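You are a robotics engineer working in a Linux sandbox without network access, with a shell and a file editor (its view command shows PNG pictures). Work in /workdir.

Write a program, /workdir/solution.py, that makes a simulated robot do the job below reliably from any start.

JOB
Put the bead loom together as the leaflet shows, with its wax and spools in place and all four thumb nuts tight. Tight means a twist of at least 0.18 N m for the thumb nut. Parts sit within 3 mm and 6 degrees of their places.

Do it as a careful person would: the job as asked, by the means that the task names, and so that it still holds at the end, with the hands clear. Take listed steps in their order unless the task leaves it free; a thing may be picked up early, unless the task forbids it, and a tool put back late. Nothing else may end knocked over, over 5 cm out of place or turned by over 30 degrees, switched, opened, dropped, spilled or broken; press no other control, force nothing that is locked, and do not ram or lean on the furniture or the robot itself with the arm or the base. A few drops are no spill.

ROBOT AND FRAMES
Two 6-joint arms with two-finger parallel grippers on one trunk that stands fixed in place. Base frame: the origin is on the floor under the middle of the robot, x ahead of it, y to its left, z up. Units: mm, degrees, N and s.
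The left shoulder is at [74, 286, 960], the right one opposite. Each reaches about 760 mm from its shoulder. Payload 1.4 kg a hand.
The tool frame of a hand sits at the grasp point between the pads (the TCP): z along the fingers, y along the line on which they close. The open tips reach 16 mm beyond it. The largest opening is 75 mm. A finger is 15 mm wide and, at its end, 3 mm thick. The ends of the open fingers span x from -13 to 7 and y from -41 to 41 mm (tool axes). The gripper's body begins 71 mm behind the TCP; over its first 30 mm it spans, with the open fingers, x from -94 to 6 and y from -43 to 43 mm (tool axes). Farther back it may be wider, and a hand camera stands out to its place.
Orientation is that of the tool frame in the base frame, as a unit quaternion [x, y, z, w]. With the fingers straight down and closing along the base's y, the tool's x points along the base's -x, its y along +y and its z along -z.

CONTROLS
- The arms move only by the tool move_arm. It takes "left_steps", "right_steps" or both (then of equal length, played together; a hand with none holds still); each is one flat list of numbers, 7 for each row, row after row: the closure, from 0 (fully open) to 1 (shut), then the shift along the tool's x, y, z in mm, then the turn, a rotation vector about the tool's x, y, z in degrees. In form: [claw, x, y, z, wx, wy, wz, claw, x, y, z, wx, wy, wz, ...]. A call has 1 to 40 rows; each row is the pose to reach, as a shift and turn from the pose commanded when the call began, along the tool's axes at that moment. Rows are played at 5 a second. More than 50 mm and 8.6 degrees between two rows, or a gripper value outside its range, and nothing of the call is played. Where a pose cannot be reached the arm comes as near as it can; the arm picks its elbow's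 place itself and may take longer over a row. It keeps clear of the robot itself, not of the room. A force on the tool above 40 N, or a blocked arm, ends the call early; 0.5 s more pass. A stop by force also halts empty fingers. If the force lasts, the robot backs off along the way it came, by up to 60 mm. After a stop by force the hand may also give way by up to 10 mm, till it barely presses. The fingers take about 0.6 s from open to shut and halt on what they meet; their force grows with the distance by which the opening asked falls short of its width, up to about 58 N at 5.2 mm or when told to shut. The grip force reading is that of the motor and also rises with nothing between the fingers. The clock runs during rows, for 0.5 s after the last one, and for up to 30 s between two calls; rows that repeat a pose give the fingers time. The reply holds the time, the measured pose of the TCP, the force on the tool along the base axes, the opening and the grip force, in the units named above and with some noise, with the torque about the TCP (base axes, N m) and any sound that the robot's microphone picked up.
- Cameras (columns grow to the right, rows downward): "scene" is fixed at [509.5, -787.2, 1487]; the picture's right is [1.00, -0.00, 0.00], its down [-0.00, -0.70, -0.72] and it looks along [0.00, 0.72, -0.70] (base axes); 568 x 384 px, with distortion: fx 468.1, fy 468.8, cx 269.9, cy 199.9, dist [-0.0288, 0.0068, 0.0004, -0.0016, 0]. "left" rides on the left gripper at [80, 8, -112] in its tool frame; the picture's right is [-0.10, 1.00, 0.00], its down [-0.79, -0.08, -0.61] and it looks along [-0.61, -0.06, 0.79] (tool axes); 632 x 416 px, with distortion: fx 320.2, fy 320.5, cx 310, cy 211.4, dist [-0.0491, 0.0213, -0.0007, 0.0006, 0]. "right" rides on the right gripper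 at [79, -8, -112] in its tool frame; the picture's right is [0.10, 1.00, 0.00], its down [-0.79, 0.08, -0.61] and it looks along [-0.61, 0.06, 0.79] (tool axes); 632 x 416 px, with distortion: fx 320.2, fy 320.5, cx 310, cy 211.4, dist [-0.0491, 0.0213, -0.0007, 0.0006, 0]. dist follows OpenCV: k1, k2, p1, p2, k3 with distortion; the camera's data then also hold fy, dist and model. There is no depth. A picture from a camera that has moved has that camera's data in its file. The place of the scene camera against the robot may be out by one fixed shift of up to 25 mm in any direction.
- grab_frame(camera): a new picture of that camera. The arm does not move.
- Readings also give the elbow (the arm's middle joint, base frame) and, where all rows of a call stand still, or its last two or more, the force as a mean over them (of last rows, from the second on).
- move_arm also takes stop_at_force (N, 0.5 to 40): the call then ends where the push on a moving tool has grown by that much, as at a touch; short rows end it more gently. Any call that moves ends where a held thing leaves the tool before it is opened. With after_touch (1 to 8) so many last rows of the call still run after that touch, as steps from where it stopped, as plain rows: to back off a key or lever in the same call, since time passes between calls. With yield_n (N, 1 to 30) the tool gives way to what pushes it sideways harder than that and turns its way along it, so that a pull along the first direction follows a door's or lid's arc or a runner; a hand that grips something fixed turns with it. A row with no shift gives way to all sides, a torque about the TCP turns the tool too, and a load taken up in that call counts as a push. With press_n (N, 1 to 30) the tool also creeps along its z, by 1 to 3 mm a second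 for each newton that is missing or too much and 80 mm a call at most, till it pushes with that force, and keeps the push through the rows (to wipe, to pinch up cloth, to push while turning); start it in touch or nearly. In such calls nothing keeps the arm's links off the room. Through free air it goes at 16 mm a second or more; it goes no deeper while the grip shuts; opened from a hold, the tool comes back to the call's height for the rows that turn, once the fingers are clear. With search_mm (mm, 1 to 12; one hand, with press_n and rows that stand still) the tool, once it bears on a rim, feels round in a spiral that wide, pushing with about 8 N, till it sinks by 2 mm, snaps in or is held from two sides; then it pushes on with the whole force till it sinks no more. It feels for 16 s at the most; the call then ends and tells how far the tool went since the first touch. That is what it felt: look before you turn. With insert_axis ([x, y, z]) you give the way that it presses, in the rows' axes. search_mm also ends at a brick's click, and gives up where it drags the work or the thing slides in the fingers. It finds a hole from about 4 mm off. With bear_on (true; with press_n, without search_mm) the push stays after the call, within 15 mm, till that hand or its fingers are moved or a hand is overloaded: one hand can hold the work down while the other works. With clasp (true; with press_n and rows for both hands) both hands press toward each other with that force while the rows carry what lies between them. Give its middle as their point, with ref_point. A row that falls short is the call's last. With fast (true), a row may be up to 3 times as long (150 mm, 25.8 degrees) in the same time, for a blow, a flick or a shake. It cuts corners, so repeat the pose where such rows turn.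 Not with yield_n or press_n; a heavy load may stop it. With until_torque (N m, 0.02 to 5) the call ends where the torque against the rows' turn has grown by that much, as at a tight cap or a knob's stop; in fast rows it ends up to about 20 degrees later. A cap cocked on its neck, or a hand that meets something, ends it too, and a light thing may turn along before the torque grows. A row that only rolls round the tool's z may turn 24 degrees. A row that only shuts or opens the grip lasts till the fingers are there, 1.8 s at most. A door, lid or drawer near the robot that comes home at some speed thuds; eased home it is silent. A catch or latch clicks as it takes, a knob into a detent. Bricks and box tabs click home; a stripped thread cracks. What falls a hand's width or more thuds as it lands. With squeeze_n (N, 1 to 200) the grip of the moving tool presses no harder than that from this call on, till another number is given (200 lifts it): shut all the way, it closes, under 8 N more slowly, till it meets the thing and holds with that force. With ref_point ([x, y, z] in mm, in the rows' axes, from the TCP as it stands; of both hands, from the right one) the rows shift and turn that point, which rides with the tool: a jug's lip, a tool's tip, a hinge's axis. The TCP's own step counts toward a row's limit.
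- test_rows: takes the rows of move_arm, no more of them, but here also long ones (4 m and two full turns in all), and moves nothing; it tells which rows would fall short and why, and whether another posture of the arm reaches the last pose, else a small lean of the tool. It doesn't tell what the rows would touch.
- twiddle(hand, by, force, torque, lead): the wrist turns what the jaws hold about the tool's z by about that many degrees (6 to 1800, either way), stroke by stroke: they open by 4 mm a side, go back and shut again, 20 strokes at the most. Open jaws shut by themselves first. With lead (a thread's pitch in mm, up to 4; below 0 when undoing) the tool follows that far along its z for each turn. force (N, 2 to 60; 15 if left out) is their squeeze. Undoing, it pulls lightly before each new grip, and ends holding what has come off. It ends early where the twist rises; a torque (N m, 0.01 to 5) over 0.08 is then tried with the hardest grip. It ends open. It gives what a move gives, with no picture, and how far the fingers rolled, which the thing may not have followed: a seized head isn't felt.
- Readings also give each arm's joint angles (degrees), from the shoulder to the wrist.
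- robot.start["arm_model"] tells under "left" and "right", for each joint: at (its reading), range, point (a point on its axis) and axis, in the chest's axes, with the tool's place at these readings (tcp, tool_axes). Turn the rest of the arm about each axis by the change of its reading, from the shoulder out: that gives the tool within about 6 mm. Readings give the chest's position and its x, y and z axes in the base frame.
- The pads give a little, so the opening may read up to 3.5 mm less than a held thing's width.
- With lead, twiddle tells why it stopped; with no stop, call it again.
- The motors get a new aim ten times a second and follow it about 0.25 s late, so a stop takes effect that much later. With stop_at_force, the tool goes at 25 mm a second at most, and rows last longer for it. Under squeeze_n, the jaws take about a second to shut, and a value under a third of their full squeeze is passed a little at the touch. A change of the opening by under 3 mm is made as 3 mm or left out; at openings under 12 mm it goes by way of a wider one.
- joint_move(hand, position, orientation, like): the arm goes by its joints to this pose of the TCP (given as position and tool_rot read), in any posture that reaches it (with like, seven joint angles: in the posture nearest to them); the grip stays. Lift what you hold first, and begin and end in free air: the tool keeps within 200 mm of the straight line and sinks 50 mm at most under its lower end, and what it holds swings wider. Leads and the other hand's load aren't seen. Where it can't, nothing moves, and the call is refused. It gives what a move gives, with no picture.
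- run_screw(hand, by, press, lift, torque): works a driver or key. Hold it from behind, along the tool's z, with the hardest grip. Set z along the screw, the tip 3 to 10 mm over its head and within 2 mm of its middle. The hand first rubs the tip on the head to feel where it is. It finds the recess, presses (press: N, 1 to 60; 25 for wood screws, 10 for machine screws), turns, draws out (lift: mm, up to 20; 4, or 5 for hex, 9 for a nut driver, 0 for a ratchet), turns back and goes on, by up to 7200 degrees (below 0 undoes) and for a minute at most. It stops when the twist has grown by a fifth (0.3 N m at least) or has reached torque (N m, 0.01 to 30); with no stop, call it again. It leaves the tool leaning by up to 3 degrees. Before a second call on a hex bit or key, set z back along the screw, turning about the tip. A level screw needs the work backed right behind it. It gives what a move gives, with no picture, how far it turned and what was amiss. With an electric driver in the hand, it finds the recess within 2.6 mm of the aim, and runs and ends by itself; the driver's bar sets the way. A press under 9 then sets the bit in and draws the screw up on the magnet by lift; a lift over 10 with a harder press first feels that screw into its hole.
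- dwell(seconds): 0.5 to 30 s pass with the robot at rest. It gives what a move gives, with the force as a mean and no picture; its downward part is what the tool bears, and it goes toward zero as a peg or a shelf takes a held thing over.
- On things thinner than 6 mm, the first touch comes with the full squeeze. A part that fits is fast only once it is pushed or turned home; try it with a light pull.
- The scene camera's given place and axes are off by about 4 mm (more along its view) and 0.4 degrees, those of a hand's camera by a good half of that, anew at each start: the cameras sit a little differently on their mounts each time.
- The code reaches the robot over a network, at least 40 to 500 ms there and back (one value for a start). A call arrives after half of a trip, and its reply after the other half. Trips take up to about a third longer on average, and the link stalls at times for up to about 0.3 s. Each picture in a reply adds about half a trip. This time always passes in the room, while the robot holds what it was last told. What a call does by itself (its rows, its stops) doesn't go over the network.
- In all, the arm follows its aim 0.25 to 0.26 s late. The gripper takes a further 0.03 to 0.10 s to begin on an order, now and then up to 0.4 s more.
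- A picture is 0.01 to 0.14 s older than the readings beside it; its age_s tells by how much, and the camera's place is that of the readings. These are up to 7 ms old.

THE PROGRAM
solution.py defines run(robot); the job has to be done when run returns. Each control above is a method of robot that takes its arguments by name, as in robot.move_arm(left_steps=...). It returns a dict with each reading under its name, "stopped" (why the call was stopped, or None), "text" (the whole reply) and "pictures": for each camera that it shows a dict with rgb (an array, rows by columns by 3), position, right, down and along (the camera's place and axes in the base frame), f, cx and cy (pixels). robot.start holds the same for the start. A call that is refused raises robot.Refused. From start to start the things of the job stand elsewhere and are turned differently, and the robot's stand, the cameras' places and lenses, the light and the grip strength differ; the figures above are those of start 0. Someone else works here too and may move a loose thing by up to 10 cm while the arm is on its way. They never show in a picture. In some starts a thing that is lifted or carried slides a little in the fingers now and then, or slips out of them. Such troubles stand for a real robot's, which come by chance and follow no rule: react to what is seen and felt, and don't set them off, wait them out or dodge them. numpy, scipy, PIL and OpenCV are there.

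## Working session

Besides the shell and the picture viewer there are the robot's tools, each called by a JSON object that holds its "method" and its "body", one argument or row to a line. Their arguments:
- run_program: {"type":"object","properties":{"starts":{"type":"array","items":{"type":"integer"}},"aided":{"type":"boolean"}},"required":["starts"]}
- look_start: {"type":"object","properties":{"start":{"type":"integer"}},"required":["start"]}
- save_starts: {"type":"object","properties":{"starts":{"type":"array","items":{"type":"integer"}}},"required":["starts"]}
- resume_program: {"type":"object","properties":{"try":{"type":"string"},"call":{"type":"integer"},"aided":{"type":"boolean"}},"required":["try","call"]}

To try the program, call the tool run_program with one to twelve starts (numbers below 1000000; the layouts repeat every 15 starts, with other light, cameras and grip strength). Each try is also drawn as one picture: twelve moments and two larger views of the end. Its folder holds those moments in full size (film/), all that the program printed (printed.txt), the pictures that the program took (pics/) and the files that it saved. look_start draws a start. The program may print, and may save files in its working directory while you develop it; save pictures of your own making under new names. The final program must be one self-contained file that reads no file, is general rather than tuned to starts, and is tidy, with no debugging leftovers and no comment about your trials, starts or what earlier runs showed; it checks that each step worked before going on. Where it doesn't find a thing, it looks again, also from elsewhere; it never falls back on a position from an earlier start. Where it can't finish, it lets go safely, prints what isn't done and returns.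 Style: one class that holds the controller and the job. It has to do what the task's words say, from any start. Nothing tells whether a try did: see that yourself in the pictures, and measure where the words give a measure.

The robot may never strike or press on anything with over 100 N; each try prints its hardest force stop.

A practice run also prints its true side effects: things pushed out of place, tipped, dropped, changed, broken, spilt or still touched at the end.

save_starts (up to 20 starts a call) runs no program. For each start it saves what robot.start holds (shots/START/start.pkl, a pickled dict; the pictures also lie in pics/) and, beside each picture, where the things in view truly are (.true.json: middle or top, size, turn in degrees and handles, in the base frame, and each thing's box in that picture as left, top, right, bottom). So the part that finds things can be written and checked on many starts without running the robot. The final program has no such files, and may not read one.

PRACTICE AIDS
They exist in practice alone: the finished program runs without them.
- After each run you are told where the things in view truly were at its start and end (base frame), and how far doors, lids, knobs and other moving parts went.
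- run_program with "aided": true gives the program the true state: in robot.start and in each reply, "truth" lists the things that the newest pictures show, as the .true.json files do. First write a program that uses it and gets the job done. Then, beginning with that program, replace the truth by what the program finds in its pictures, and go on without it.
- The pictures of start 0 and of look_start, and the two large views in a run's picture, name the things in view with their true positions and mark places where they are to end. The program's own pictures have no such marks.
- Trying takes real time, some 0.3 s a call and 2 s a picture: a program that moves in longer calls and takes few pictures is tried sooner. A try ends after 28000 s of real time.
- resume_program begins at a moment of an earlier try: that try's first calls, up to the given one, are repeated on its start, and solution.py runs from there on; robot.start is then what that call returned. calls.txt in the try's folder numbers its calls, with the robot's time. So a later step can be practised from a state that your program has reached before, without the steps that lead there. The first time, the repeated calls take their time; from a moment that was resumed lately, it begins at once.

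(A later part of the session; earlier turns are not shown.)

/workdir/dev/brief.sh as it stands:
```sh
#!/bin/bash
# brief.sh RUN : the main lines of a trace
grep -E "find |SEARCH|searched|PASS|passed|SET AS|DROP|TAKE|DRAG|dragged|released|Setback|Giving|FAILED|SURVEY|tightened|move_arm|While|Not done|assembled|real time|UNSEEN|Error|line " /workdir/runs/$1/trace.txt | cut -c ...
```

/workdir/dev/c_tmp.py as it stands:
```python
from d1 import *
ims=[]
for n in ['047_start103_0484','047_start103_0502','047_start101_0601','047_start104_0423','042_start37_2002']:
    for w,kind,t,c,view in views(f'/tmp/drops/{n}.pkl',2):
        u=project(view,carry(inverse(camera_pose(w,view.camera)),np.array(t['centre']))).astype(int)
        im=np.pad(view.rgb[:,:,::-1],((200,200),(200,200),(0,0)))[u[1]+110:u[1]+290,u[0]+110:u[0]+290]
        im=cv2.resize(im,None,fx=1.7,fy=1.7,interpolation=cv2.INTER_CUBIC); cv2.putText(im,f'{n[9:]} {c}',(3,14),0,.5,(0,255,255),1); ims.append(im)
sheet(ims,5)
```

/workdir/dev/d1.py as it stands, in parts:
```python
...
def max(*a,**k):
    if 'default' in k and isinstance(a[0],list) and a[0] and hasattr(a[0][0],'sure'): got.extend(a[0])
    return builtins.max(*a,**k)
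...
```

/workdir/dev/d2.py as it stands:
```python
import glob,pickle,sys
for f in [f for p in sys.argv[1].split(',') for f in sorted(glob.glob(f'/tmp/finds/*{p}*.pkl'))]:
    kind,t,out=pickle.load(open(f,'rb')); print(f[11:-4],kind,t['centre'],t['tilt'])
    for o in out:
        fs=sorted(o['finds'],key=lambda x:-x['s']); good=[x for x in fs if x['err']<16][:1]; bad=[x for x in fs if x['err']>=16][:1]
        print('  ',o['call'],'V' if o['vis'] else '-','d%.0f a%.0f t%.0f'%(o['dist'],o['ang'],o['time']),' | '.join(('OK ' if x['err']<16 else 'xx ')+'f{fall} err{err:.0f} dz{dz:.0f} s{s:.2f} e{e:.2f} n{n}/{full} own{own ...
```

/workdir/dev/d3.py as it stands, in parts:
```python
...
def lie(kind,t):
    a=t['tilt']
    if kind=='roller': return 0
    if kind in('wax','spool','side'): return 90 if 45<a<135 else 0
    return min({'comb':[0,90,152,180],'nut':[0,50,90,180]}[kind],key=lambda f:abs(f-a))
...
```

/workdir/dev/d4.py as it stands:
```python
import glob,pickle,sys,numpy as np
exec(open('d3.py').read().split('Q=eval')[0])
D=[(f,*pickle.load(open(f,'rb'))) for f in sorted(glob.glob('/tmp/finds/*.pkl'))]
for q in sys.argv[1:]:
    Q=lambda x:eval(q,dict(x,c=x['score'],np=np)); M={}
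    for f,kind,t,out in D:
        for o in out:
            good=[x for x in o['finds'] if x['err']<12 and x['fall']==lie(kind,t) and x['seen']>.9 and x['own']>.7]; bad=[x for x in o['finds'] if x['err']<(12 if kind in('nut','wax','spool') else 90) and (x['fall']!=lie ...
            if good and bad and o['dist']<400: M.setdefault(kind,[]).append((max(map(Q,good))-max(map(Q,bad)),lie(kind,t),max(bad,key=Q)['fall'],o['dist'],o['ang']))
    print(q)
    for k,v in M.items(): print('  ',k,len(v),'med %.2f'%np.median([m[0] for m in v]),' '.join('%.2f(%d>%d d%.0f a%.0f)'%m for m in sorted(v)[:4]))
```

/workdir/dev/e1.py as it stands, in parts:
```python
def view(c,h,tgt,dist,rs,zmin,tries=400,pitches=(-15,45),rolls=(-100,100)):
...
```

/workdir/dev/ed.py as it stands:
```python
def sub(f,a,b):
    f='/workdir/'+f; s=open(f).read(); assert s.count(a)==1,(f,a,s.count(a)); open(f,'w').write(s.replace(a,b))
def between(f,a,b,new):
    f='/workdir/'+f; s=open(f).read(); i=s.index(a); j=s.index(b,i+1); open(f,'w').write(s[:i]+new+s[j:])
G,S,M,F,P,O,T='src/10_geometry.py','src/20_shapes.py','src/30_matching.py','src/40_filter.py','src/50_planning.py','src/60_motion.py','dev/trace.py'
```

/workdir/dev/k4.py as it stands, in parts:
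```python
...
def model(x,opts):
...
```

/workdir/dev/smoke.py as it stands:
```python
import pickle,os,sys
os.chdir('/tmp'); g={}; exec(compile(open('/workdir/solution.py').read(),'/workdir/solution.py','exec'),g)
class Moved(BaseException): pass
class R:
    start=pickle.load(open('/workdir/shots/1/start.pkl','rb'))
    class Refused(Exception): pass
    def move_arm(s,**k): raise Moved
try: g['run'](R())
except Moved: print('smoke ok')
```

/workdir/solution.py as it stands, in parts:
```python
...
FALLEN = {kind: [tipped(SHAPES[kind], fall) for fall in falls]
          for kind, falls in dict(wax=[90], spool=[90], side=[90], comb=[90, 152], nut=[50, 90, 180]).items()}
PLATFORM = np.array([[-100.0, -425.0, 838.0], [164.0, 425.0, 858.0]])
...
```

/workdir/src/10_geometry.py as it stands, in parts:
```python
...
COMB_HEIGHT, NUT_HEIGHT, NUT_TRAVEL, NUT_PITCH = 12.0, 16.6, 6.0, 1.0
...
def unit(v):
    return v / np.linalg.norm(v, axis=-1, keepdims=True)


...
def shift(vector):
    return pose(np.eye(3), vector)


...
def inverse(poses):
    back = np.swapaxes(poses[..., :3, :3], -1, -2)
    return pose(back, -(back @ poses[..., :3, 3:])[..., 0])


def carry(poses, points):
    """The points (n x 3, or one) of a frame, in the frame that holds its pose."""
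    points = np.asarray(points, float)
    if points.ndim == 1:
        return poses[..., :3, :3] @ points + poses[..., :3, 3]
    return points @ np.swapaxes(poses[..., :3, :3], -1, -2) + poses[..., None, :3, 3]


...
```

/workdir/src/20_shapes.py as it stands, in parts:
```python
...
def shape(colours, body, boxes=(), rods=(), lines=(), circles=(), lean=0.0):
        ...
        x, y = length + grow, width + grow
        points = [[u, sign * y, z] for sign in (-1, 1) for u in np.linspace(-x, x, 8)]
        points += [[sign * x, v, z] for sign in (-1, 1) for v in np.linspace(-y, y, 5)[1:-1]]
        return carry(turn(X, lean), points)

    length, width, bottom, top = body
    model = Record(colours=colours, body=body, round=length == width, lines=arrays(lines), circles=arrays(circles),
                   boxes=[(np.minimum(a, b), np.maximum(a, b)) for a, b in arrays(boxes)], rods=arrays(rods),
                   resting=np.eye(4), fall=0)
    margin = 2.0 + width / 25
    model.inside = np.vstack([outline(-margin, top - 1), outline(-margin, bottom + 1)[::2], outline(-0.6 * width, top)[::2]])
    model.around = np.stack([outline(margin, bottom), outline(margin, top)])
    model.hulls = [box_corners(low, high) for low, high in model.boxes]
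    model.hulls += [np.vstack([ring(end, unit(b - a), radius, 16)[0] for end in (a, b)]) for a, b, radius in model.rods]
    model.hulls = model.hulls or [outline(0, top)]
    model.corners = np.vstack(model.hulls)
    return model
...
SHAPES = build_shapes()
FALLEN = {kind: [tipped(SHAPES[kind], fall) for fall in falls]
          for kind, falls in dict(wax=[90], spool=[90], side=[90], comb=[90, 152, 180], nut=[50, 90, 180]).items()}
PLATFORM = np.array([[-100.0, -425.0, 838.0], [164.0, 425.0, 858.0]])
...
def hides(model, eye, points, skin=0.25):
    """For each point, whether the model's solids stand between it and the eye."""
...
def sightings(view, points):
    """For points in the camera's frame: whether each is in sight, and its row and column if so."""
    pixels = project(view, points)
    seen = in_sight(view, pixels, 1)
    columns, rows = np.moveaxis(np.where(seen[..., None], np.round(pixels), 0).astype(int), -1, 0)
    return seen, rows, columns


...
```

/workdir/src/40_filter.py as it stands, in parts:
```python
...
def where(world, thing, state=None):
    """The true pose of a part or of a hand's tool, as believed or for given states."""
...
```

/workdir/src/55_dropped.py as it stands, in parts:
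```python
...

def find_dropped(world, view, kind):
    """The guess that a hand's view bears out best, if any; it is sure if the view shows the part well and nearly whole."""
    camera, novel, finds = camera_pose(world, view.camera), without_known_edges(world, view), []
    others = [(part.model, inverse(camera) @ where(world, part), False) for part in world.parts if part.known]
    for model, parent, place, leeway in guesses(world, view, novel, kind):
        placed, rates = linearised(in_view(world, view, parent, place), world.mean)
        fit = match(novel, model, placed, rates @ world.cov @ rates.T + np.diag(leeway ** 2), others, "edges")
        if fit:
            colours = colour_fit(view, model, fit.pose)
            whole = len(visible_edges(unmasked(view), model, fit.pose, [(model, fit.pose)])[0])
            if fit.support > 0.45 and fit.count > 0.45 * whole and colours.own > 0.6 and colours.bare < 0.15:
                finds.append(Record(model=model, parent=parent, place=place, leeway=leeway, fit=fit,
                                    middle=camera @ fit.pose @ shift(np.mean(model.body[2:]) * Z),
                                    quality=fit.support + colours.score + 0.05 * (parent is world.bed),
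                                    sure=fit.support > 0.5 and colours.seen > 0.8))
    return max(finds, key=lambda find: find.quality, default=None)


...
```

View /workdir/v/a.png

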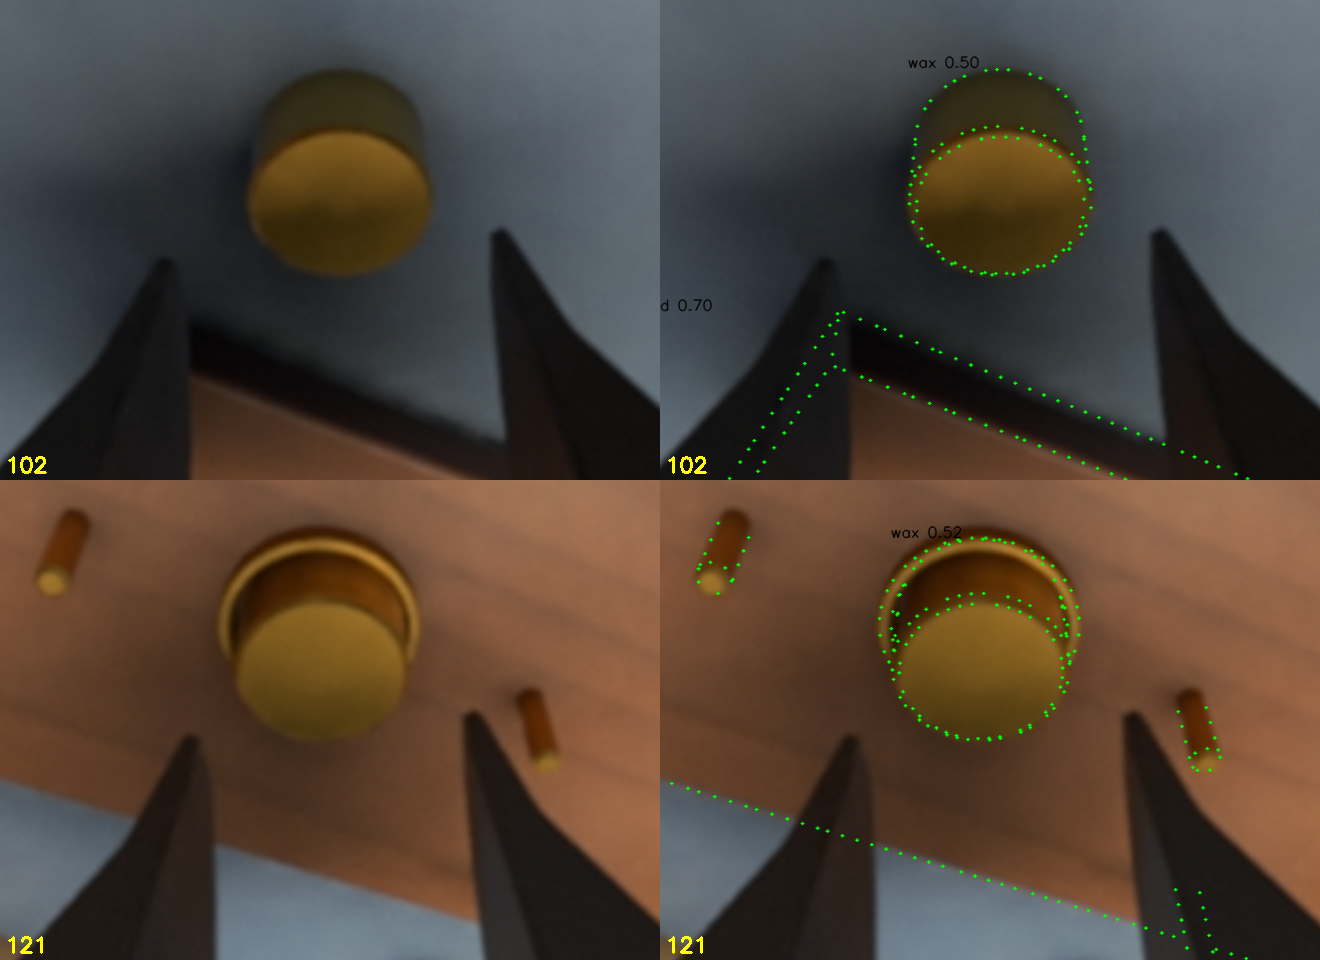

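```bash
cd /workdir/dev && sed -i 's/^        im=np.pad/        if not (0<u[0]<632 and 0<u[1]<416): continue\n        im=np.pad/' c_tmp.py && python3 c_tmp.py && echo done
```

```text
done
```

View /workdir/v/a.png

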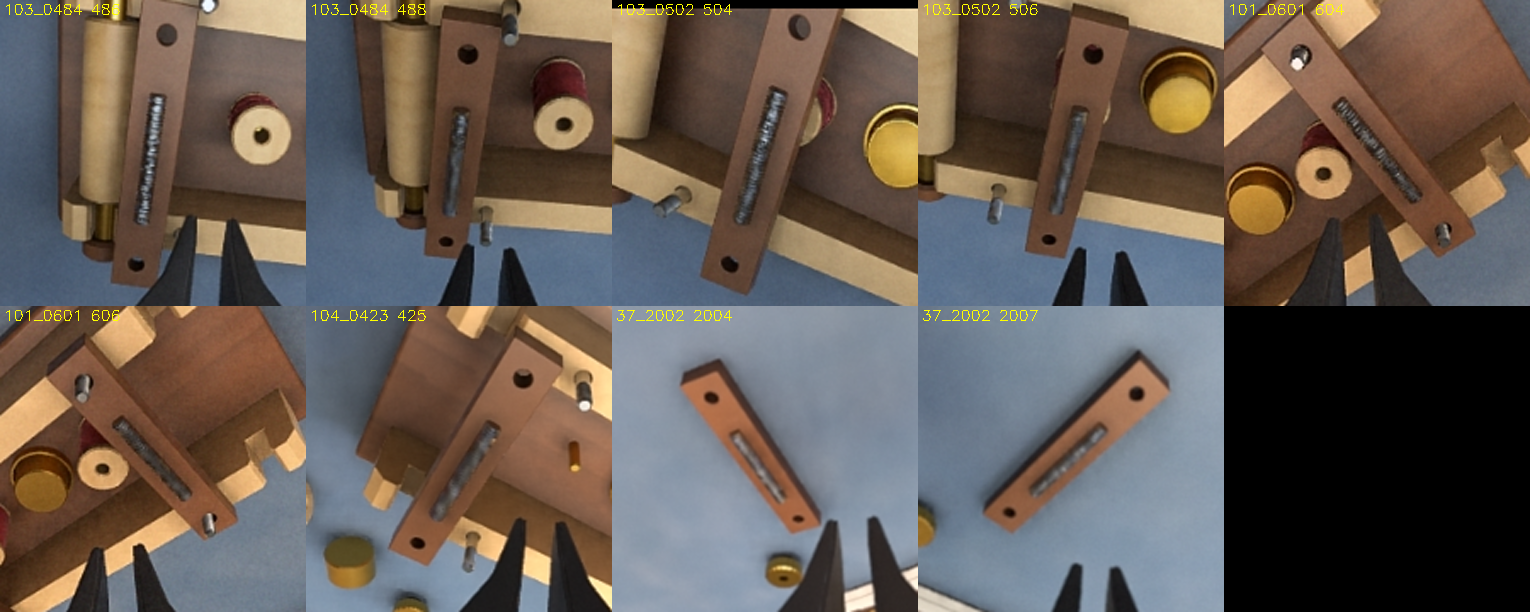

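```bash
cd /workdir && grep -h -A8 "TAKE comb152" runs/04[12]*/trace.txt | grep "TAKE\|taken\|load" | cut -c1-200 | head; dev/brief.sh 047_start101 150 | awk '/^\[60[0-9] /,/^\[61[0-9] /' | head
```

```text
[320 582s] TAKE comb152 right cost 0.9 lean 10 grip [45.  0. 22.] askew [0. 0.] at [ 587. -258.  740.] -> SPOT  true ([587.0, -255.0, 748.0], 164.0, 152)
[329 596s]     load 0.81/194* 0.82/195 0.81/193  in hand [-0.3 -0.3 -0.3 -0.1  0.3  0.4] rel  bed None ([585.0, -254.0, 790.0], 164.0, 151)
[329 596s]   taken, width 24.0 ([585.0, -254.0, 790.0], 164.0, 151)
[332 608s]     load 0.79/152 0.81/152* 0.81/152  in hand [-11.4  -0.3 -18.   -0.7 -23.5   0.2] rel  bed None ([434.0, 136.0, 993.0], -54.0, 60)
[601 1360s]   released bed64 rol72 ([410.0, 71.0, 813.0], -90.0, 0) bed [([410.0, -10.0, 784.0], -90.0, 0)]
[601 1360s] DROP FORGOT comb
[601 1360s] SEARCH comb [([411.0, -89.0, 813.0], -90.0, 0), ([410.0, 71.0, 813.0], -90.0, 0)]
      find comb 24s (152, '', [391.0, 74.0, 819.0], 'tilt 14', 'd 242 s 0.71 q 1.32', True)
      find comb 21s (0, 'SEAT', [402.0, 73.0, 813.0], 'tilt 0', 'd 282 s 0.74 q 1.33', True)
[606 1381s]   searched [] [([411.0, -89.0, 813.0], -90.0, 0), ([410.0, 71.0, 813.0], -90.0, 0)]
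[606 1381s] TAKE nut right cost 1.1 lean 0 grip [-3.  0. 22.] askew  at [ 342. -234.  740.] -> seat [80. 50.] true ([345.0, -235.0, 748.0], 144.0, 0)
      [616] move_arm None ['heard: thud']
[618 1416s] DROPPED nut row 6 at [ 384. -210.  836.] in bed [202. -23.  96.] -> ([413.0, -242.0, 748.0], -65.0, 180)
```

```bash
cd /workdir/dev && python3 - <<'E'
from ed import *
D='src/55_dropped.py'
sub(S,'comb=[90, 152, 180]','comb=[90, 152]')
sub(S,'resting=np.eye(4), fall=0)','resting=np.eye(4), fall=0, spin=0, lie=np.eye(4))')
sub(D,'def find_dropped','''def coil_doubt(view, upright):
    """How badly (0 to 1) the picture agrees with a comb bar whose coil is of steel and whose underside is all wood."""
    doubts = []
    for y, z in ((0, COMB_HEIGHT + 5.3), (-3, 0), (0, 0), (3, 0)):
        line = np.linspace([-24, y, z], [24, y, z], 12)
        seen, rows, columns = sightings(view, carry(upright, line))
        seen &= ~hides(SHAPES["comb"], inverse(upright)[:3, 3], line)
        doubts.append(np.mean(seen * np.abs(view.colours["brown"][rows, columns] - (z == 0))))
    return max(doubts)


def find_dropped''')
between(D,'''                finds.append(Record(model=model, parent''','''    return max(finds''','''                doubt = coil_doubt(view, fit.pose @ model.lie) if kind == "comb" else 0.0
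                finds.append(Record(model=model, parent=parent, place=place, leeway=leeway, fit=fit,
                                    middle=camera @ fit.pose @ shift(np.mean(model.body[2:]) * Z),
                                    quality=fit.support + colours.score - 0.4 * doubt + 0.05 * (parent is world.bed),
                                    sure=fit.support > 0.5 and colours.seen > 0.8 and doubt < 0.6))
''')
E
time python3 d1.py comb 3; python3 d3.py "x['e']" "x['s']>.5" | cut -c1-200; python3 d4.py "e" | cut -c1-200; python3 - <<'E'
import glob,pickle,numpy as np
exec(open('/workdir/dev/d3.py').read().split('Q=eval')[0])
r={}
for f in sorted(glob.glob('/tmp/finds/*.pkl')):
    kind,t,out=pickle.load(open(f,'rb'))
    for o in out:
        g=[x for x in o['finds'] if kind=='comb' and x['err']<12 and x['fall']==lie(kind,t)]
        if g: x=max(g,key=lambda x:x['e']); r.setdefault(x['fall'],[]).append(round(float((x['s']+x['score']-x['e'])/.4),1))
print({k:sorted(v) for k,v in r.items()})
E
```

```text
false 042_40_0437 439 nut 90 d314 a26 f50 err114 dz16 s0.65 e1.62 n66/0 own0.95 seen1.00 c0.97 | true f90 err6 dz0 s0.63 e1.28 n59/0 own0.60 seen1.00 c0.65
lie 042_40_0509 511 nut 180 d316 a21 f50 err1 dz5 s0.64 e1.50 n55/0 own0.94 seen0.95 c0.86 | true f180 err1 dz0 s0.72 e1.50 n59/0 own0.96 seen1.00 c0.77
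lie 047_103_0555 559 comb 90 d258 a32 f152 err3 dz-0 s0.71 e1.46 n187/0 own0.63 seen1.00 c0.75 | true f90 err2 dz-1 s0.77 e1.25 n184/0 own0.84 seen1.00 c0.88
false 047_106_0551 555 comb 90 d249 a34 f90 err54 dz-7 s0.60 e0.75 n95/0 own0.63 seen0.66 c0.15 | true
false 047_106_0571 580 comb 90 d272 a14 f152 err18 dz-4 s0.72 e0.59 n86/0 own0.74 seen0.59 c0.10 | true f90 err7 dz1 s0.71 e0.59 n92/0 own0.79 seen0.68 c0.28
{'ok': 100, 'miss': 12, 'none': 0, 'false': 3, 'lie': 2} ['042_40_0437nut', '047_100_0756nut', '047_104_0489comb', '047_106_0571comb']
e
   comb 40 med 0.42 -0.21(90>152 d258 a32) -0.20(0>152 d241 a15) 0.00(90>152 d281 a18) 0.06(152>90 d308 a31)
   nut 47 med 0.20 -0.00(180>50 d316 a21) 0.03(180>0 d328 a28) 0.03(180>0 d307 a15) 0.05(180>0 d326 a26)
{0: [-0.1, -0.1, -0.1, 0.0, 0.0, 0.0, 0.0, 0.0, 0.0, 0.0, 0.0, 0.0, 0.0, 0.0, 0.0, 0.0, 0.0, 0.0, 0.0, 0.0, 0.0, 0.0, 0.0, 0.0, 0.0, 0.0, 0.0, 0.0, 0.1, 0.1, 0.1, 0.2, 0.4], 152: [0.0, 0.0, 0.0, 0.0, 0.0, 0.0, 0.0], 90: [0.0, 0.0, 0.0, 0.2, 0.7, 0.8, 1.0, 1.0]}
real	3m26.966s
user	6m19.942s
sys	0m6.815s
```

```bash
cd /workdir/dev && python3 - <<'E'
from ed import *
D='src/55_dropped.py'
between(D,'def coil_doubt','def find_dropped','''def coil_doubt(view, upright):
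    """How badly (0 to 1) the picture agrees with a comb bar, which shows a steel coil from above and only wood from below."""
    def wood(y, z):
        seen, rows, columns = sightings(view, carry(upright, np.linspace([-24, y, z], [24, y, z], 12)))
        return np.where(seen, view.colours["brown"][rows, columns], z == 0).mean()

    facing = unit(inverse(upright)[:3, 3])[2]
    return wood(0, COMB_HEIGHT + 2.3) if facing > -0.2 else 1 - min(wood(y, 0) for y in (-3, 0, 3)) if facing < -0.7 else 0.0


''')
E
time python3 d1.py comb 3; python3 d3.py "x['e']" "x['s']>.5" | cut -c1-200|grep -v nut; python3 d4.py "e" | cut -c1-200;  python3 d1.py 047_start102_06,047_start102_05 2; python3 d2.py 047_start102_0[56] | cut -c1-200
```

```text
false 047_106_0551 555 comb 90 d249 a34 f90 err54 dz-7 s0.60 e0.75 n95/0 own0.63 seen0.66 c0.15 | true
e
   comb 40 med 0.33 -0.20(0>152 d241 a15) 0.06(152>90 d308 a31) 0.08(152>90 d300 a34) 0.09(0>152 d245 a23)
   nut 47 med 0.20 -0.00(180>50 d316 a21) 0.03(180>0 d328 a28) 0.03(180>0 d307 a15) 0.05(180>0 d326 a26)
047_start102_0530 side [642.0, -38.0, 749.0] 90
   532 V d316 a45 t13 OK f90 err2 dz0 s0.81 e1.48 n316/0 own0.97 seen0.66 c0.68 | xx f90 err54 dz0 s0.69 e1.15 n267/0 own0.87 seen0.70 c0.46
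   534 V d336 a43 t11 OK f90 err2 dz0 s0.80 e1.71 n321/0 own0.97 seen0.91 c0.90 | xx f90 err53 dz0 s0.64 e1.16 n265/0 own0.91 seen0.70 c0.52
047_start102_0556 side [551.0, -415.0, 749.0] 90
   558 V d307 a25 t5 OK f90 err2 dz0 s0.73 e1.24 n235/0 own0.91 seen0.59 c0.51 | xx f90 err28 dz0 s0.69 e1.11 n227/0 own0.93 seen0.57 c0.42
   560 V d341 a32 t6 OK f90 err3 dz0 s0.81 e1.35 n205/0 own0.97 seen0.55 c0.53 | xx f90 err23 dz0 s0.71 e1.12 n209/0 own0.98 seen0.55 c0.40
047_start102_0620 side [417.0, 250.0, 754.0] 102
   622 V d300 a13 t11 
   625 V d306 a47 t21 
real	3m21.790s
user	6m10.567s
sys	0m7.415s
```

```bash
cd /workdir && ls && wc -l src/*.py && cat dev/build.sh && cat dev/drops.py && cat dev/full.py
```

```text
__pycache__
dev
pics
runs
shots
solution.py
src
start0
v
   213 src/10_geometry.py
   318 src/20_shapes.py
   173 src/30_matching.py
   362 src/40_filter.py
   483 src/50_planning.py
   100 src/55_dropped.py
   572 src/60_motion.py
  2221 total
#!/bin/bash
# build.sh probe.py : sources + spy + probe -> solution.py
cd /workdir; cat src/*.py dev/wrap.py "$@" > solution.py; python3 -m py_compile solution.py && python3 dev/smoke.py | tail -4

class Dropping(Traced):
    drops={}; drop_row=None; bringing=False; extra=True; budget=14
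    def bring(s,m):
        s.bringing=m.parent is not None
        try: super().bring(m)
        finally: s.bringing=False
    def travel(s,hand,goal,opening=None,past=()):
        load=s.held(hand)
        if load and s.bringing and s.drops.get(load.kind,0)>0:
            s.drops[load.kind]-=1; s.drop_row=int(np.random.default_rng(int(abs(goal[0,3])*1000)).integers(1,12))
        super().travel(hand,goal,opening,past)
    def play(s,hand,aims,openings=None,**o):
        if not s.drop_row: return super().play(hand,aims,openings,**o)
        k=min(s.drop_row,len(aims)-1); s.drop_row=None; aims=np.concatenate([aims,aims[-1:],aims[-1:]])[:k+3]; p=s.held(hand)
        super().play(hand,aims,np.r_[[0.0]*k,[s.world.opening[hand]+10]*3]); super().play(hand,[aims[-1]]*5,0.0)
        at=where(s.world,p)[:3,3].round(); s.robot.grab_frame(camera='scene')
        s.say('DROPPED',p.kind,'row',k,'at',at,'in bed',carry(inverse(where(s.world,s.world.bed)),at).round(),'->',_truth(s,p)); return False
    forget={}
    def release(s,m):
        super().release(m); w,p=s.world,m.part
        if m.parent and s.forget.get(p.kind,0)>0 and len(free_seats(w,p.kind))==0:
            s.forget[p.kind]-=1; w.fitted=[q for q in w.fitted if q is not p]; w.bed.model=SHAPES['bed']
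            for q in w.fitted: w.bed.model=joined(w.bed.model,q.model,q.base)
            if not any(q is p for q in w.parts): w.parts.append(p)
            let_fall(w,p); s.say('DROP FORGOT',p.kind)
    def advance(s,kind):
        s.spent=getattr(s,'spent',{}); s.spent[kind]=s.spent.get(kind,0)+1
        try:
            if s.spent[kind]>s.budget+3*COUNTS[kind]+(20 if kind=='nut' else 0): raise Deadlock('budget')
            if s.searches[kind]: raise Deadlock('not found')
            return super().advance(kind)
        except Deadlock as e:
            s.say('NOTE ABANDONED',kind,e,s.robot.things(kind))
            if kind in('side','comb'): raise
            return False
def main(robot):
    b=Dropping(robot); b.skip_turning=True; b.patience=30; b.drops=dict(wax=2,spool=2,side=2,roller=2,comb=2,nut=4); b.forget=dict.fromkeys(STEPS,1); b.build()
def main(robot): start_traced(robot).build()
```

```bash
cd /workdir && cat src/60_motion.py | sed -n 1,480p
```

```text
# ---------------------------------------------------------------------------------------- robot

STEPS = ("wax", "spool", "side", "roller", "comb", "nut")
ON_TABLE = [kind for kind in COUNTS if kind != "roller"]
SQUEEZE = dict(wax=18.0, spool=22.0, side=50.0, roller=35.0, comb=40.0, nut=30.0)
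NUT_SQUEEZE, SEATED_TORQUE, TIGHT_TORQUE, LAST_STROKE = 46.0, 0.24, 0.26, 56.0
# A dying shake of the joints, which leaves each in the middle of its friction.
SHAKE = np.outer([1, -0.8, 0.6, -0.45, 0.3, -0.15, 0], [0.5, 0.5, -0.6, 1, 1, 1])
# Where to try next when a part doesn't find its way in: along the pads and across them.
WANDER = ((0, 0), (0, 0), (-2.5, 0), (2.5, 0), (0, 2), (0, -2), (-5, 0), (5, 0))


class Setback(Exception):
    """A step didn't go as planned; it may be tried again."""


class Deadlock(Exception):
    """Trying again is of no use."""


class LoomBuilder:
    """Holds the controller and the job."""

    def __init__(self, robot):
        self.robot, self.reply = robot, robot.start
        self.world = new_world(robot.start)
        self.aims = dict(self.world.read)
        self.openings = dict.fromkeys(HANDS, FULL_OPENING)
        self.searches = dict.fromkeys(COUNTS, 0)
        self.errand = (None, None)

    # ------------------------------------------------------------------------------------ moving

    def play(self, hand, aims, openings=None, **options):
        """Moves through poses as the arm reads them; tells whether it came through without a stop."""
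        aims = np.array(aims).reshape(-1, 4, 4)
        openings = np.broadcast_to(self.openings[hand] if openings is None else openings, len(aims))
        while len(aims):
            rows = np.c_[1 - openings / FULL_OPENING, untwist(inverse(self.aims[hand]) @ aims)][:40]
            count = np.argmax(np.append(np.linalg.norm(rows[:, 4:], axis=1) > 165, True))
            self.reply = self.robot.move_arm(**{hand + "_steps": rows[:count].ravel().tolist()}, **options)
            note_readings(self.world, self.reply)
            self.aims[hand], self.openings[hand] = aims[count - 1], openings[count - 1]
            if self.reply["stopped"] or "out of reach" in self.reply["text"]:
                self.aims[hand] = self.world.read[hand]
                return False
            aims, openings = aims[count:], openings[count:]
        return True

    def grip(self, hand, opening, **options):
        self.play(hand, [self.aims[hand]] * 2, opening, **options)

    def grips(self, hand, part):
        """Tells whether the fingers stand as far apart as when they hold the part."""
        return abs(self.world.opening[hand] + 1 - hold_on(part.model)[0]) < 4.5

    def held(self, hand):
        return next((part for part in self.world.parts if part.known and part.parent == hand), None)

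    def travel(self, hand, goal, opening=None, past=()):
        """Takes the tool through free air to a true pose, past what stands about and any further solids."""
        world, load, self.errand = self.world, self.held(hand), (hand, goal)
        opening = self.openings[hand] if opening is None else opening
        points = hand_points(max(opening, world.opening[hand]))
        if load:
            points = np.vstack([points, carry(inverse(where(world, hand)) @ where(world, load), part_points(load.model))])
        corners = route(world, hand, height_maps(world, extra=past), points, self.aims[hand], reading_for(world, hand, goal))
        if corners is None:
            raise Setback("there is no clear way for the hand")
        legs = [joint_path(world.arms[hand], leg, 26.0 if load else 42.0, 8.0) for leg in zip(corners, corners[1:])]
        if not self.play(hand, np.concatenate([np.concatenate([leg, leg[-1:]]) for leg in legs])[:-1], opening):
            raise Setback("the arm was stopped on its way")

    def slide(self, hand, goal, step=12.0, shake=0.0):
        """Takes the tool straight to a true pose, and shakes it there if asked."""
        arm, self.errand = self.world.arms[hand], (hand, goal)
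        aims = blend(self.aims[hand], reading_for(self.world, hand, goal), step)
        if shake:
            aims = np.concatenate([aims, forward(arm, joints_for(arm, aims[-1])[0] + shake * SHAKE)[0]])
        if not self.play(hand, aims):
            raise Setback("the arm was stopped")

    def settle(self, hand, goal):
        """Brings the tool to rest at a true pose in free air; what it then lacks is made up for from here on."""
        for _ in range(3):
            self.slide(hand, goal, shake=1.0)
            miss = untwist(inverse(self.aims[hand]) @ self.world.read[hand])
            if np.linalg.norm(miss[:3]) > 4 and self.reply[hand + "_contact_force"][2] > 5:
                raise Setback("the hand bears on something")
            self.aims[hand] = self.aims[hand] @ twist(0.7 * miss)
            if np.linalg.norm(miss[:3]) < 3.5 and np.linalg.norm(miss[3:]) < 1.2:
                return

    def reach(self, hand, goal, leeway=1.5):
        """Takes the tool straight down to a true pose among the parts; where friction holds it off, it comes down anew."""
        self.slide(hand, goal, 8.0)
        for allowed in (leeway, 2.8, 3.5):
            miss = goal[:3, 3] - where(self.world, hand)[:3, 3]
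            if np.linalg.norm(miss) > allowed:
                self.play(hand, shift(np.clip(0.85 * miss, -6, 6) + np.outer([6, 6, 0], Z)) @ self.aims[hand])

    def above(self, hand, goal, height, way=Z):
        """The pose that far over the goal, or as far as the arm can."""
        raised = shift(np.linspace(0, height, 12)[:, None] * way / way[2]) @ goal
        slack = slack_at(self.world, hand, raised)
        fine = (slack > 1.5) & (np.minimum.accumulate(slack) > min(slack[0], 0) - 4)
        return raised[np.flatnonzero(fine).max(initial=0)]

    def stance(self, hand, swivel, radius, height, lean):
        """A pose in free air, swivelled outwards from straight ahead as far as walls allow; it leans more if the wrist needs that."""
        world, yaws = self.world, (swivel - np.arange(0, 60, 5.0)) * (1 if hand == "left" else -1)
        tools = standing(*world.arms[hand].base[:2], yaws, height)[:, None] @ shift(radius * X) @ pointing(0, lean + np.arange(0, 30, 2.0))
        tools = tools[:, np.argmax(slack_at(world, hand, tools[0]) > 3)]
        return tools[np.argmax(room(height_maps(world), tools, hand_points(FULL_OPENING)))]

    def park(self, hand, past=()):
        goal = self.stance(hand, 45, 250, 1000, 0)
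        if np.linalg.norm(goal[:3, 3] - where(self.world, hand)[:3, 3]) > 40:
            self.travel(hand, goal, past=past)

    def make_way_for(self, hand):
        self.park(other_hand(hand))

    # ------------------------------------------------------------------------------------ seeing

    def look(self, camera, kinds=(), picture=None):
        """Takes a picture, follows the known parts in it and looks for missed ones and those of the given kinds."""
        world = self.world
        view = prepare(world, picture or self.robot.grab_frame(camera=camera)["pictures"][camera], camera)
        if camera in world.unmounted and not self.held(camera) and fit_fingers(world, view, camera):
            world.unmounted.remove(camera)
        follow_parts(world, view)
        kinds = {*kinds, *(part.kind for part in world.parts if part.known and part.parent is None and part.fit and part.misses)}
        kinds = [kind for kind in kinds if camera != "scene" or not SHAPES[kind].round]
        discover(world, view, kinds)
        for part in world.parts:
            if part.kind == "roller" and part.kind in kinds and part.misses and not part.known and camera != "scene":
                check_rest(world, view, part)
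        map_table(world, view)
        return view

    def glance(self, hand, swivel, radius, height, kinds):
        self.make_way_for(hand)
        self.travel(hand, self.stance(hand, swivel, radius, height, -4), SHUT)
        self.look(hand, kinds)

    def look_over(self, kinds):
        """Looks at the whole table, with the arms out of the way."""
        for hand in HANDS:
            self.park(hand)
        self.look("scene", kinds)

    def survey(self):
        """Looks for the parts from over the table."""
        world = self.world
        for hand, swivels in (("left", (-45, -15, 20)), ("right", (-40, 0, 35))):
            for swivel in swivels:
                with suppress(Setback):
                    self.glance(hand, swivel, 290, 975, ON_TABLE)
        self.look_over(ON_TABLE)
        for kind in ("bed", "rest"):
            self.search(kind, lambda: getattr(world, kind).known)
        with suppress(Setback):
            self.search("nut", lambda: all(part.known for part in world.parts if part.kind == "nut"))
        for roller, slot in zip([part for part in world.parts if part.kind == "roller"], REST_SLOTS):
            set_part(world, roller, world.rest, slot, [3, 0.7, 0.5, 0, 0.3, 0.5])

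    def look_at(self, hand, point, roll, kinds, distance=310.0, lean=-12.0):
        """Looks at a point, which shows beside the fingers in the picture; the hand leans more or keeps farther off if it has to."""
        world, choices = self.world, np.array(list(product(np.arange(lean, 46, 2.0), distance + np.arange(0, 91, 30))))
        leans, distances = choices[np.argsort(choices @ [1, 0.5], kind="stable")].T
        aims = world.mounts[hand][:3, 3] + distances[:, None] * unit(np.array([-0.35, 0.0, 1.0]))
        tools = shift(point) @ pointing(bearing(world.arms[hand], point), leans, roll) @ shift(-aims)
        tools = tools[(slack_at(world, hand, tools) > 6) & (room(height_maps(world), tools, hand_points(SHUT)) == len(MARGINS))]
        if not len(tools):
            raise Setback("the hand can't get there to look")
        self.make_way_for(hand)
        self.travel(hand, tools[0], SHUT)
        return self.look(hand, kinds)

    def scan(self, hand, point, roll, kind):
        """Looks for a kind of part round a point; what may be a dropped one is looked at again from close by."""
        world, view = self.world, self.look_at(hand, point, roll, [kind])
        part = next((part for part in world.parts if part.kind == kind and part.dropped and not part.known), None)
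        find = part and find_dropped(world, view, kind)
        for lean, share, swing in ((14, 1, 0), (-12, 0.7, 0), (0, 0, 60)) if find else ():
            with suppress(Setback):
                point, length = find.middle[:3, 3], find.model.body[0]
                broadside = wrap(2 * (bearing(world.arms[hand], point) + 90 - heading(find.middle))) / 2 if length > 30 else roll
                view = self.look_at(hand, point, share * broadside + swing, [], 200 + length, lean)
                closer = find_dropped(world, view, kind)
                if closer and closer.sure:
                    return adopt(world, view, part, closer)
                find = closer or find

    def search(self, kind, found):
        """Looks for a kind of part from one place after another, first where one was lost."""
        if found():
            return
        world, roll = self.world, (0, 50, -50)[self.searches[kind] % 3]
        lost = [where(world, part)[:2, 3] for part in world.parts if part.kind == kind and not part.known and part.misses]
        spots = [np.array([x, y]) for x in (300.0, 470.0, 640.0) for y in (-90, 90, -270, 270, -450, 450, -630, 630)]
        spots = [spot for spot in spots if np.count_nonzero(np.abs(GROUND[world.bare][:, :2] - spot).max(axis=1) < 90) > 12]
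        if lost:
            spots = lost + sorted(spots, key=lambda spot: np.linalg.norm(spot - lost[0]))
        for number, spot in enumerate(spots):
            empty = [hand for hand in HANDS if not self.held(hand)]
            for hand in sorted(empty, key=lambda hand: np.linalg.norm(world.arms[hand].base[:2] - spot))[:2 if number < 5 else 1]:
                with suppress(Setback):
                    self.scan(hand, np.append(spot, TABLE), roll, kind)
                if found():
                    return
        self.searches[kind] += 1
        self.look_over([kind])
        if not found():
            count_as_dropped(world, kind)
            raise (Setback if self.searches[kind] < 3 else Deadlock)(f"a {kind} can't be found")

    def confirm_bed(self):
        """Tells whether the last picture showed the bed where it should be; if not, finds it anew."""
        bed = self.world.bed
        if not bed.fit or bed.fit.count < 80 or bed.fit.support > 0.36:
            return True
        lose(self.world, bed)
        self.look_over(["bed"])
        self.search("bed", lambda: bed.known)
        return False

    def watch_load(self, move):
        """Makes sure that the part is still in the hand, and measures how it sits there."""
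        if not self.grips(move.hand, move.part):
            let_fall(self.world, move.part)
            raise Setback(f"the {move.part.kind} isn't in the hand")
        self.look(move.hand)

    # --------------------------------------------------------------------------- taking and placing

    def approach(self, move):
        """Brings the fingers down to the part, looking twice on the way; returns the pose that they were to take."""
        world, hand, part = self.world, move.hand, move.part
        planned, clear = where(world, part) @ move.take, max(part.model.body[3], 14.0)
        way = way_out(planned) if part.kind == "roller" and move.grip is not None else Z
        self.make_way_for(hand)
        self.travel(hand, self.above(hand, planned, clear + 45, way), move.opening)
        for height in (clear + 8, None):
            loosen(world, part, on_table(2.0, 0.1 if part.model.round else 1.5))
            self.look(hand, [part.kind] if part.parent is None else [])
            if part.misses:
                lose(world, part)
                raise Setback(f"the {part.kind} isn't where it was")
            goal = where(world, part) @ move.take
            change = untwist(inverse(planned) @ goal)
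            if np.linalg.norm(change[:3]) > 15 or np.linalg.norm(change[3:]) > 8:
                raise Setback(f"the {part.kind} stands elsewhere")
            if height:
                self.settle(hand, self.above(hand, goal, height, way))
        self.reach(hand, goal)
        return goal

    def drag(self, move):
        """Draws the part along the table and looks where it has got to."""
        world, hand, part = self.world, move.hand, move.part
        self.approach(move)
        lose(world, part, move.place)
        self.slide(hand, move.place @ move.take, 7.0)
        self.slide(hand, self.above(hand, move.place @ move.take, 50))
        self.search(part.kind, lambda: part.known)

    def seize(self, move, goal):
        """Shuts the fingers, which were to be at the goal, on the part."""
        world, hand, part = self.world, move.hand, move.part
        miss = untwist(inverse(where(world, hand)) @ goal) * [1, 0, 1, 0, 1, 0]
        self.grip(hand, 0.0, squeeze_n=SQUEEZE[part.kind])
        if part.dropped and not self.grips(hand, part):
            let_fall(world, part)
            raise Setback(f"the fingers have missed the {part.kind}")
        askew = abs(move.take[0, 1]) if part.kind == "comb" else 0.0
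        set_part(world, part, hand, twist(miss) @ inverse(move.grip), [1.0 + 10 * askew, 0.5, 1.0, 1.5, 1.0, 1.0])
        part.dropped = False

    def take(self, move):
        """Grips the part and lifts it clear."""
        self.seize(move, self.approach(move))
        self.lift(move.hand, move.part)
        self.watch_load(move)

    def lift(self, hand, part):
        """Raises a gripped part; one that reaches under the arms' platform is first drawn out sideways."""
        tool = where(self.world, hand)
        covered = PLATFORM_TOP[:, 0].max() + 12 - carry(where(self.world, part), part.model.corners)[:, 0].min()
        if covered > 0:
            across = tool[:3, 1] * [1, 1, 0] / tool[0, 1] if abs(tool[0, 1]) > 0.6 else X
            self.slide(hand, shift(18 * Z) @ tool, 6.0)
            tool = shift(covered * across) @ tool
            self.slide(hand, shift(18 * Z) @ tool, 8.0)
        self.slide(hand, self.above(hand, tool, max(part.model.body[3], 14.0) + 30), 10.0)

    def tool_for(self, move, height=0.0):
        """The tool's pose that holds the part, as it now sits in the hand, this far over its place."""
        world = self.world
        tools = alike_tools(move.part.model, inverse(where(world, move.hand)) @ where(world, move.part))
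        tool = tools[np.argmax(np.einsum("nij,ij->n", tools[:, :3, :3], move.put[:3, :3]))]
        return shift(height * Z) @ where(world, move.parent) @ move.place @ tool

    def departure(self, move):
        return departure(move.part.model, where(self.world, move.part), where(self.world, move.parent) @ move.place)

    def check_hold(self, move):
        """Makes sure that the hand can still set the part in its place, however it has slid in the fingers."""
        world, tool = self.world, self.tool_for(move)
        slid = untwist(inverse(where(world, move.parent) @ move.place @ move.put) @ tool)
        if np.abs(slid).max() > 5 and np.isinf(effort(world, move.hand, height_maps(world), tool, hand_points(move.width + 7), 20)):
            raise Setback(f"the {move.part.kind} has slid too far in the fingers")

    def bring(self, move):
        """Carries the part over its place and lowers it all the way; where it stands on a rim, tries again a little aside."""
        entry = ENTRY[move.part.kind] if move.parent else 0.0
        closing = unit((move.place @ move.put)[:3, 1] * [1, 1, 0])
        for along, across in WANDER:
            aim = changed(move, place=shift(along * np.cross(closing, Z) + across * closing) @ move.place)
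            if self.hover(aim, entry):
                if self.lower(aim, entry) or move.parent is None:
                    return
                self.slide(move.hand, self.above(move.hand, where(self.world, move.hand), entry + 20 - self.departure(aim)[1]), 6.0)
        raise Setback(f"the {move.part.kind} doesn't go into its place")

    def hover(self, move, entry):
        """Brings the part to rest just over its way in; tells whether the bed stood where it was believed to."""
        world, hand = self.world, move.hand
        self.check_hold(move)
        high = self.above(hand, self.tool_for(move), entry + 28)
        if np.linalg.norm((high - where(world, hand))[:2, 3]) > 15:
            self.travel(hand, high)
        loosen(world, world.bed, on_table(1.0, 0.3))
        self.watch_load(move)
        if not self.confirm_bed() or np.linalg.norm((self.tool_for(move) - high)[:2, 3]) > 25:
            return False
        for _ in range(3):
            self.check_hold(move)
            self.settle(hand, self.above(hand, self.tool_for(move), entry + 12))
            self.watch_load(move)
            if self.departure(move)[0] < 2.5:
                break
        return True

    def lower(self, move, entry):
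        """Lets the part down under a light push, steering and shaking it in; tells whether it came home."""
        world, trim, lowest, stalls = self.world, np.zeros(3), np.inf, 0
        while True:
            miss = (where(world, move.part) - where(world, move.parent) @ move.place)[:3, 3]
            height, aside, entered = miss[2], miss * [1, 1, 0], miss[2] < entry - 3
            lowest, stalls = (height, 0) if height < lowest - 1.5 else (lowest, stalls + 1)
            if height < 1.2 or (stalls > 1 and height < np.clip(entry / 2, 3, 4)):
                return True
            if stalls > (7 if entered else 2):
                return False
            if not entered or (stalls and np.linalg.norm(aside) > 1.5):
                trim = np.clip(trim - 0.7 * aside, -6, 6)
            level = max(height - (15 if entered else 7.5 + stalls / 2), -4.5 - stalls)
            self.slide(move.hand, shift(trim) @ self.tool_for(move, level), 3.5, 0.8 + stalls / 8 if stalls else 0.0)
            if stalls % 2:
                loosen(world, world.bed, on_table(0.5, 0.2))
                self.watch_load(move)

    def release(self, move):
        """Lets go, backs off and checks that the part sits where it should."""
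        world, hand, part = self.world, move.hand, move.part
        self.grip(hand, move.width + 9)
        hand_over(world, part, move.parent)
        loosen(world, part, [1, 1, 1, 2, 2, 1])
        loosen(world, world.bed, on_table(1.0, 0.5))
        if part.model.fall:
            let_fall(world, part)
        tool = where(world, hand)
        self.slide(hand, self.above(hand, tool, max(part.model.body[3], 14.0) + 25, way_out(tool)), 12.0)
        self.look(hand)
        if move.parent is None:
            return
        for roll in (0, 60, -60):
            if part.seen and sits(world, part, move.place):
                return fit_in(world, part, move.place)
            loosen(world, part, [1.5, 1.5, 1.5, 3, 3, 2])
            with suppress(Setback):
                self.look_at(hand, where(world, part)[:3, 3], roll, [])
        let_fall(world, part)
        raise Setback(f"the {part.kind} doesn't sit in its place")

    def set_aside(self, hand):
        """Puts what the hand holds on a free spot of the table."""
        move = plan_set_down(self.world, hand, self.held(hand))
        if not np.isfinite(move.cost):
            raise Setback(f"there is no free spot for the {self.held(hand).kind}")
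        self.bring(move)
        self.release(move)

    def pass_on(self, giver):
        """Holds a fallen part out in the air, and takes it by its top with the other hand."""
        def solids():
            return [carry(where(world, giver), hull) for hull in hand_hulls(world.opening[giver])]

        world, part, taker = self.world, self.held(giver), other_hand(giver)
        move = plan_pass(world, giver, part)
        if not np.isfinite(move.cost):
            raise Setback(f"the {part.kind} can't be passed on")
        self.travel(giver, move.place @ inverse(where(world, part)) @ where(world, giver))
        self.watch_load(changed(move, hand=giver))
        self.travel(taker, where(world, part) @ move.take @ shift(-RUN_UP * Z), move.opening,
                    solids() + [carry(where(world, part), part.model.corners)])
        for back in (65, 32, 0):
            self.look(taker)
            if not part.seen:
                raise Setback(f"the {part.kind} can't be seen in the other hand")
            goal = where(world, part) @ move.take @ shift(-back * Z)
            (self.settle if back else self.reach)(taker, goal)
        part.model = SHAPES[part.kind]
        self.seize(move, goal)
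        self.grip(giver, min(world.opening[giver] + 24, FULL_OPENING))
        self.slide(giver, where(world, giver) @ shift(-RUN_UP / 2 * Z))
        self.slide(taker, goal @ shift(-RUN_UP * Z))
        self.watch_load(move)
        self.park(taker, solids())
        self.park(giver)

    def carry_out(self, move):
        """Drags or carries a part as planned; one that has fallen is set down the right way up, or nearer to that."""
        part = move.part
        if not np.isfinite(move.cost):
            lose(self.world, part)
            raise Setback(f"a {part.kind} can't be reached")
        if move.grip is None:
            return self.drag(move)
        self.take(move)
        if not part.model.fall:
            self.bring(move)
            return self.release(move)
        if not SHAPES[part.kind].round:
            self.pass_on(move.hand)
        self.set_aside(part.parent)

    def recover(self):
        """After a setback: raises the hands and empties them."""
        world = self.world
        for hand in HANDS:
            load = self.held(hand)
            if load and not self.grips(hand, load):
                let_fall(world, load)
            if not self.held(hand) and self.openings[hand] == 0:
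                self.grip(hand, min(world.opening[hand] + 12, FULL_OPENING))
            tool = where(world, hand)
            if tool[2, 3] < TABLE + 150:
                self.settle(hand, self.above(hand, tool, TABLE + 160 - tool[2, 3]))
            if self.held(hand):
                self.set_aside(hand)

    # ---------------------------------------------------------------------------------- thumb nuts

    def stroke(self, hand, nut, tools, squeeze, last):
        """Grips a nut, turns it along the tool poses and swings the open fingers back.

        A running stroke ends where the twist rises; a last stroke goes on while the fingers slip.
        Tells whether the nut resisted.
        """
        world = self.world
        loosen(world, world.bed, on_table(0.7, 0.4))
        loosen(world, nut, [0, 0, 0.3, 0, 0, 0])
        self.look(hand)
        tools = shift(-1.5 * Z) @ where(world, nut) @ (tools[:int(LAST_STROKE / STROKE_STEP) + 1] if last else tools)
        self.reach(hand, tools[0], 2.8)
        self.grip(hand, 0.0, squeeze_n=squeeze)
        rows, resisted = reading_for(world, hand, shift(-Z) @ tools[:0:-2 if last else -4][::-1]), False
        if self.grips(hand, nut):
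            through = self.play(hand, rows) if last else self.play(hand, rows, until_torque=SEATED_TORQUE, fast=True)
            resisted = through and self.reply[hand + "_wrist_torque"][2] > TIGHT_TORQUE if last else not through
        done = np.argmax(np.einsum("nij,ij->n", tools[:, :3, :3], where(world, hand)[:3, :3]))
        resisted = resisted and self.grips(hand, nut)
        nut.turned += done * STROKE_STEP * self.grips(hand, nut)
        nut.base[2, 3] = seats("nut")[0][2, 3] - min(nut.turned / 360 * NUT_PITCH, NUT_TRAVEL)
        back = reading_for(world, hand, shift(6 * Z) @ tools[:done + 1:6][::-1])
```

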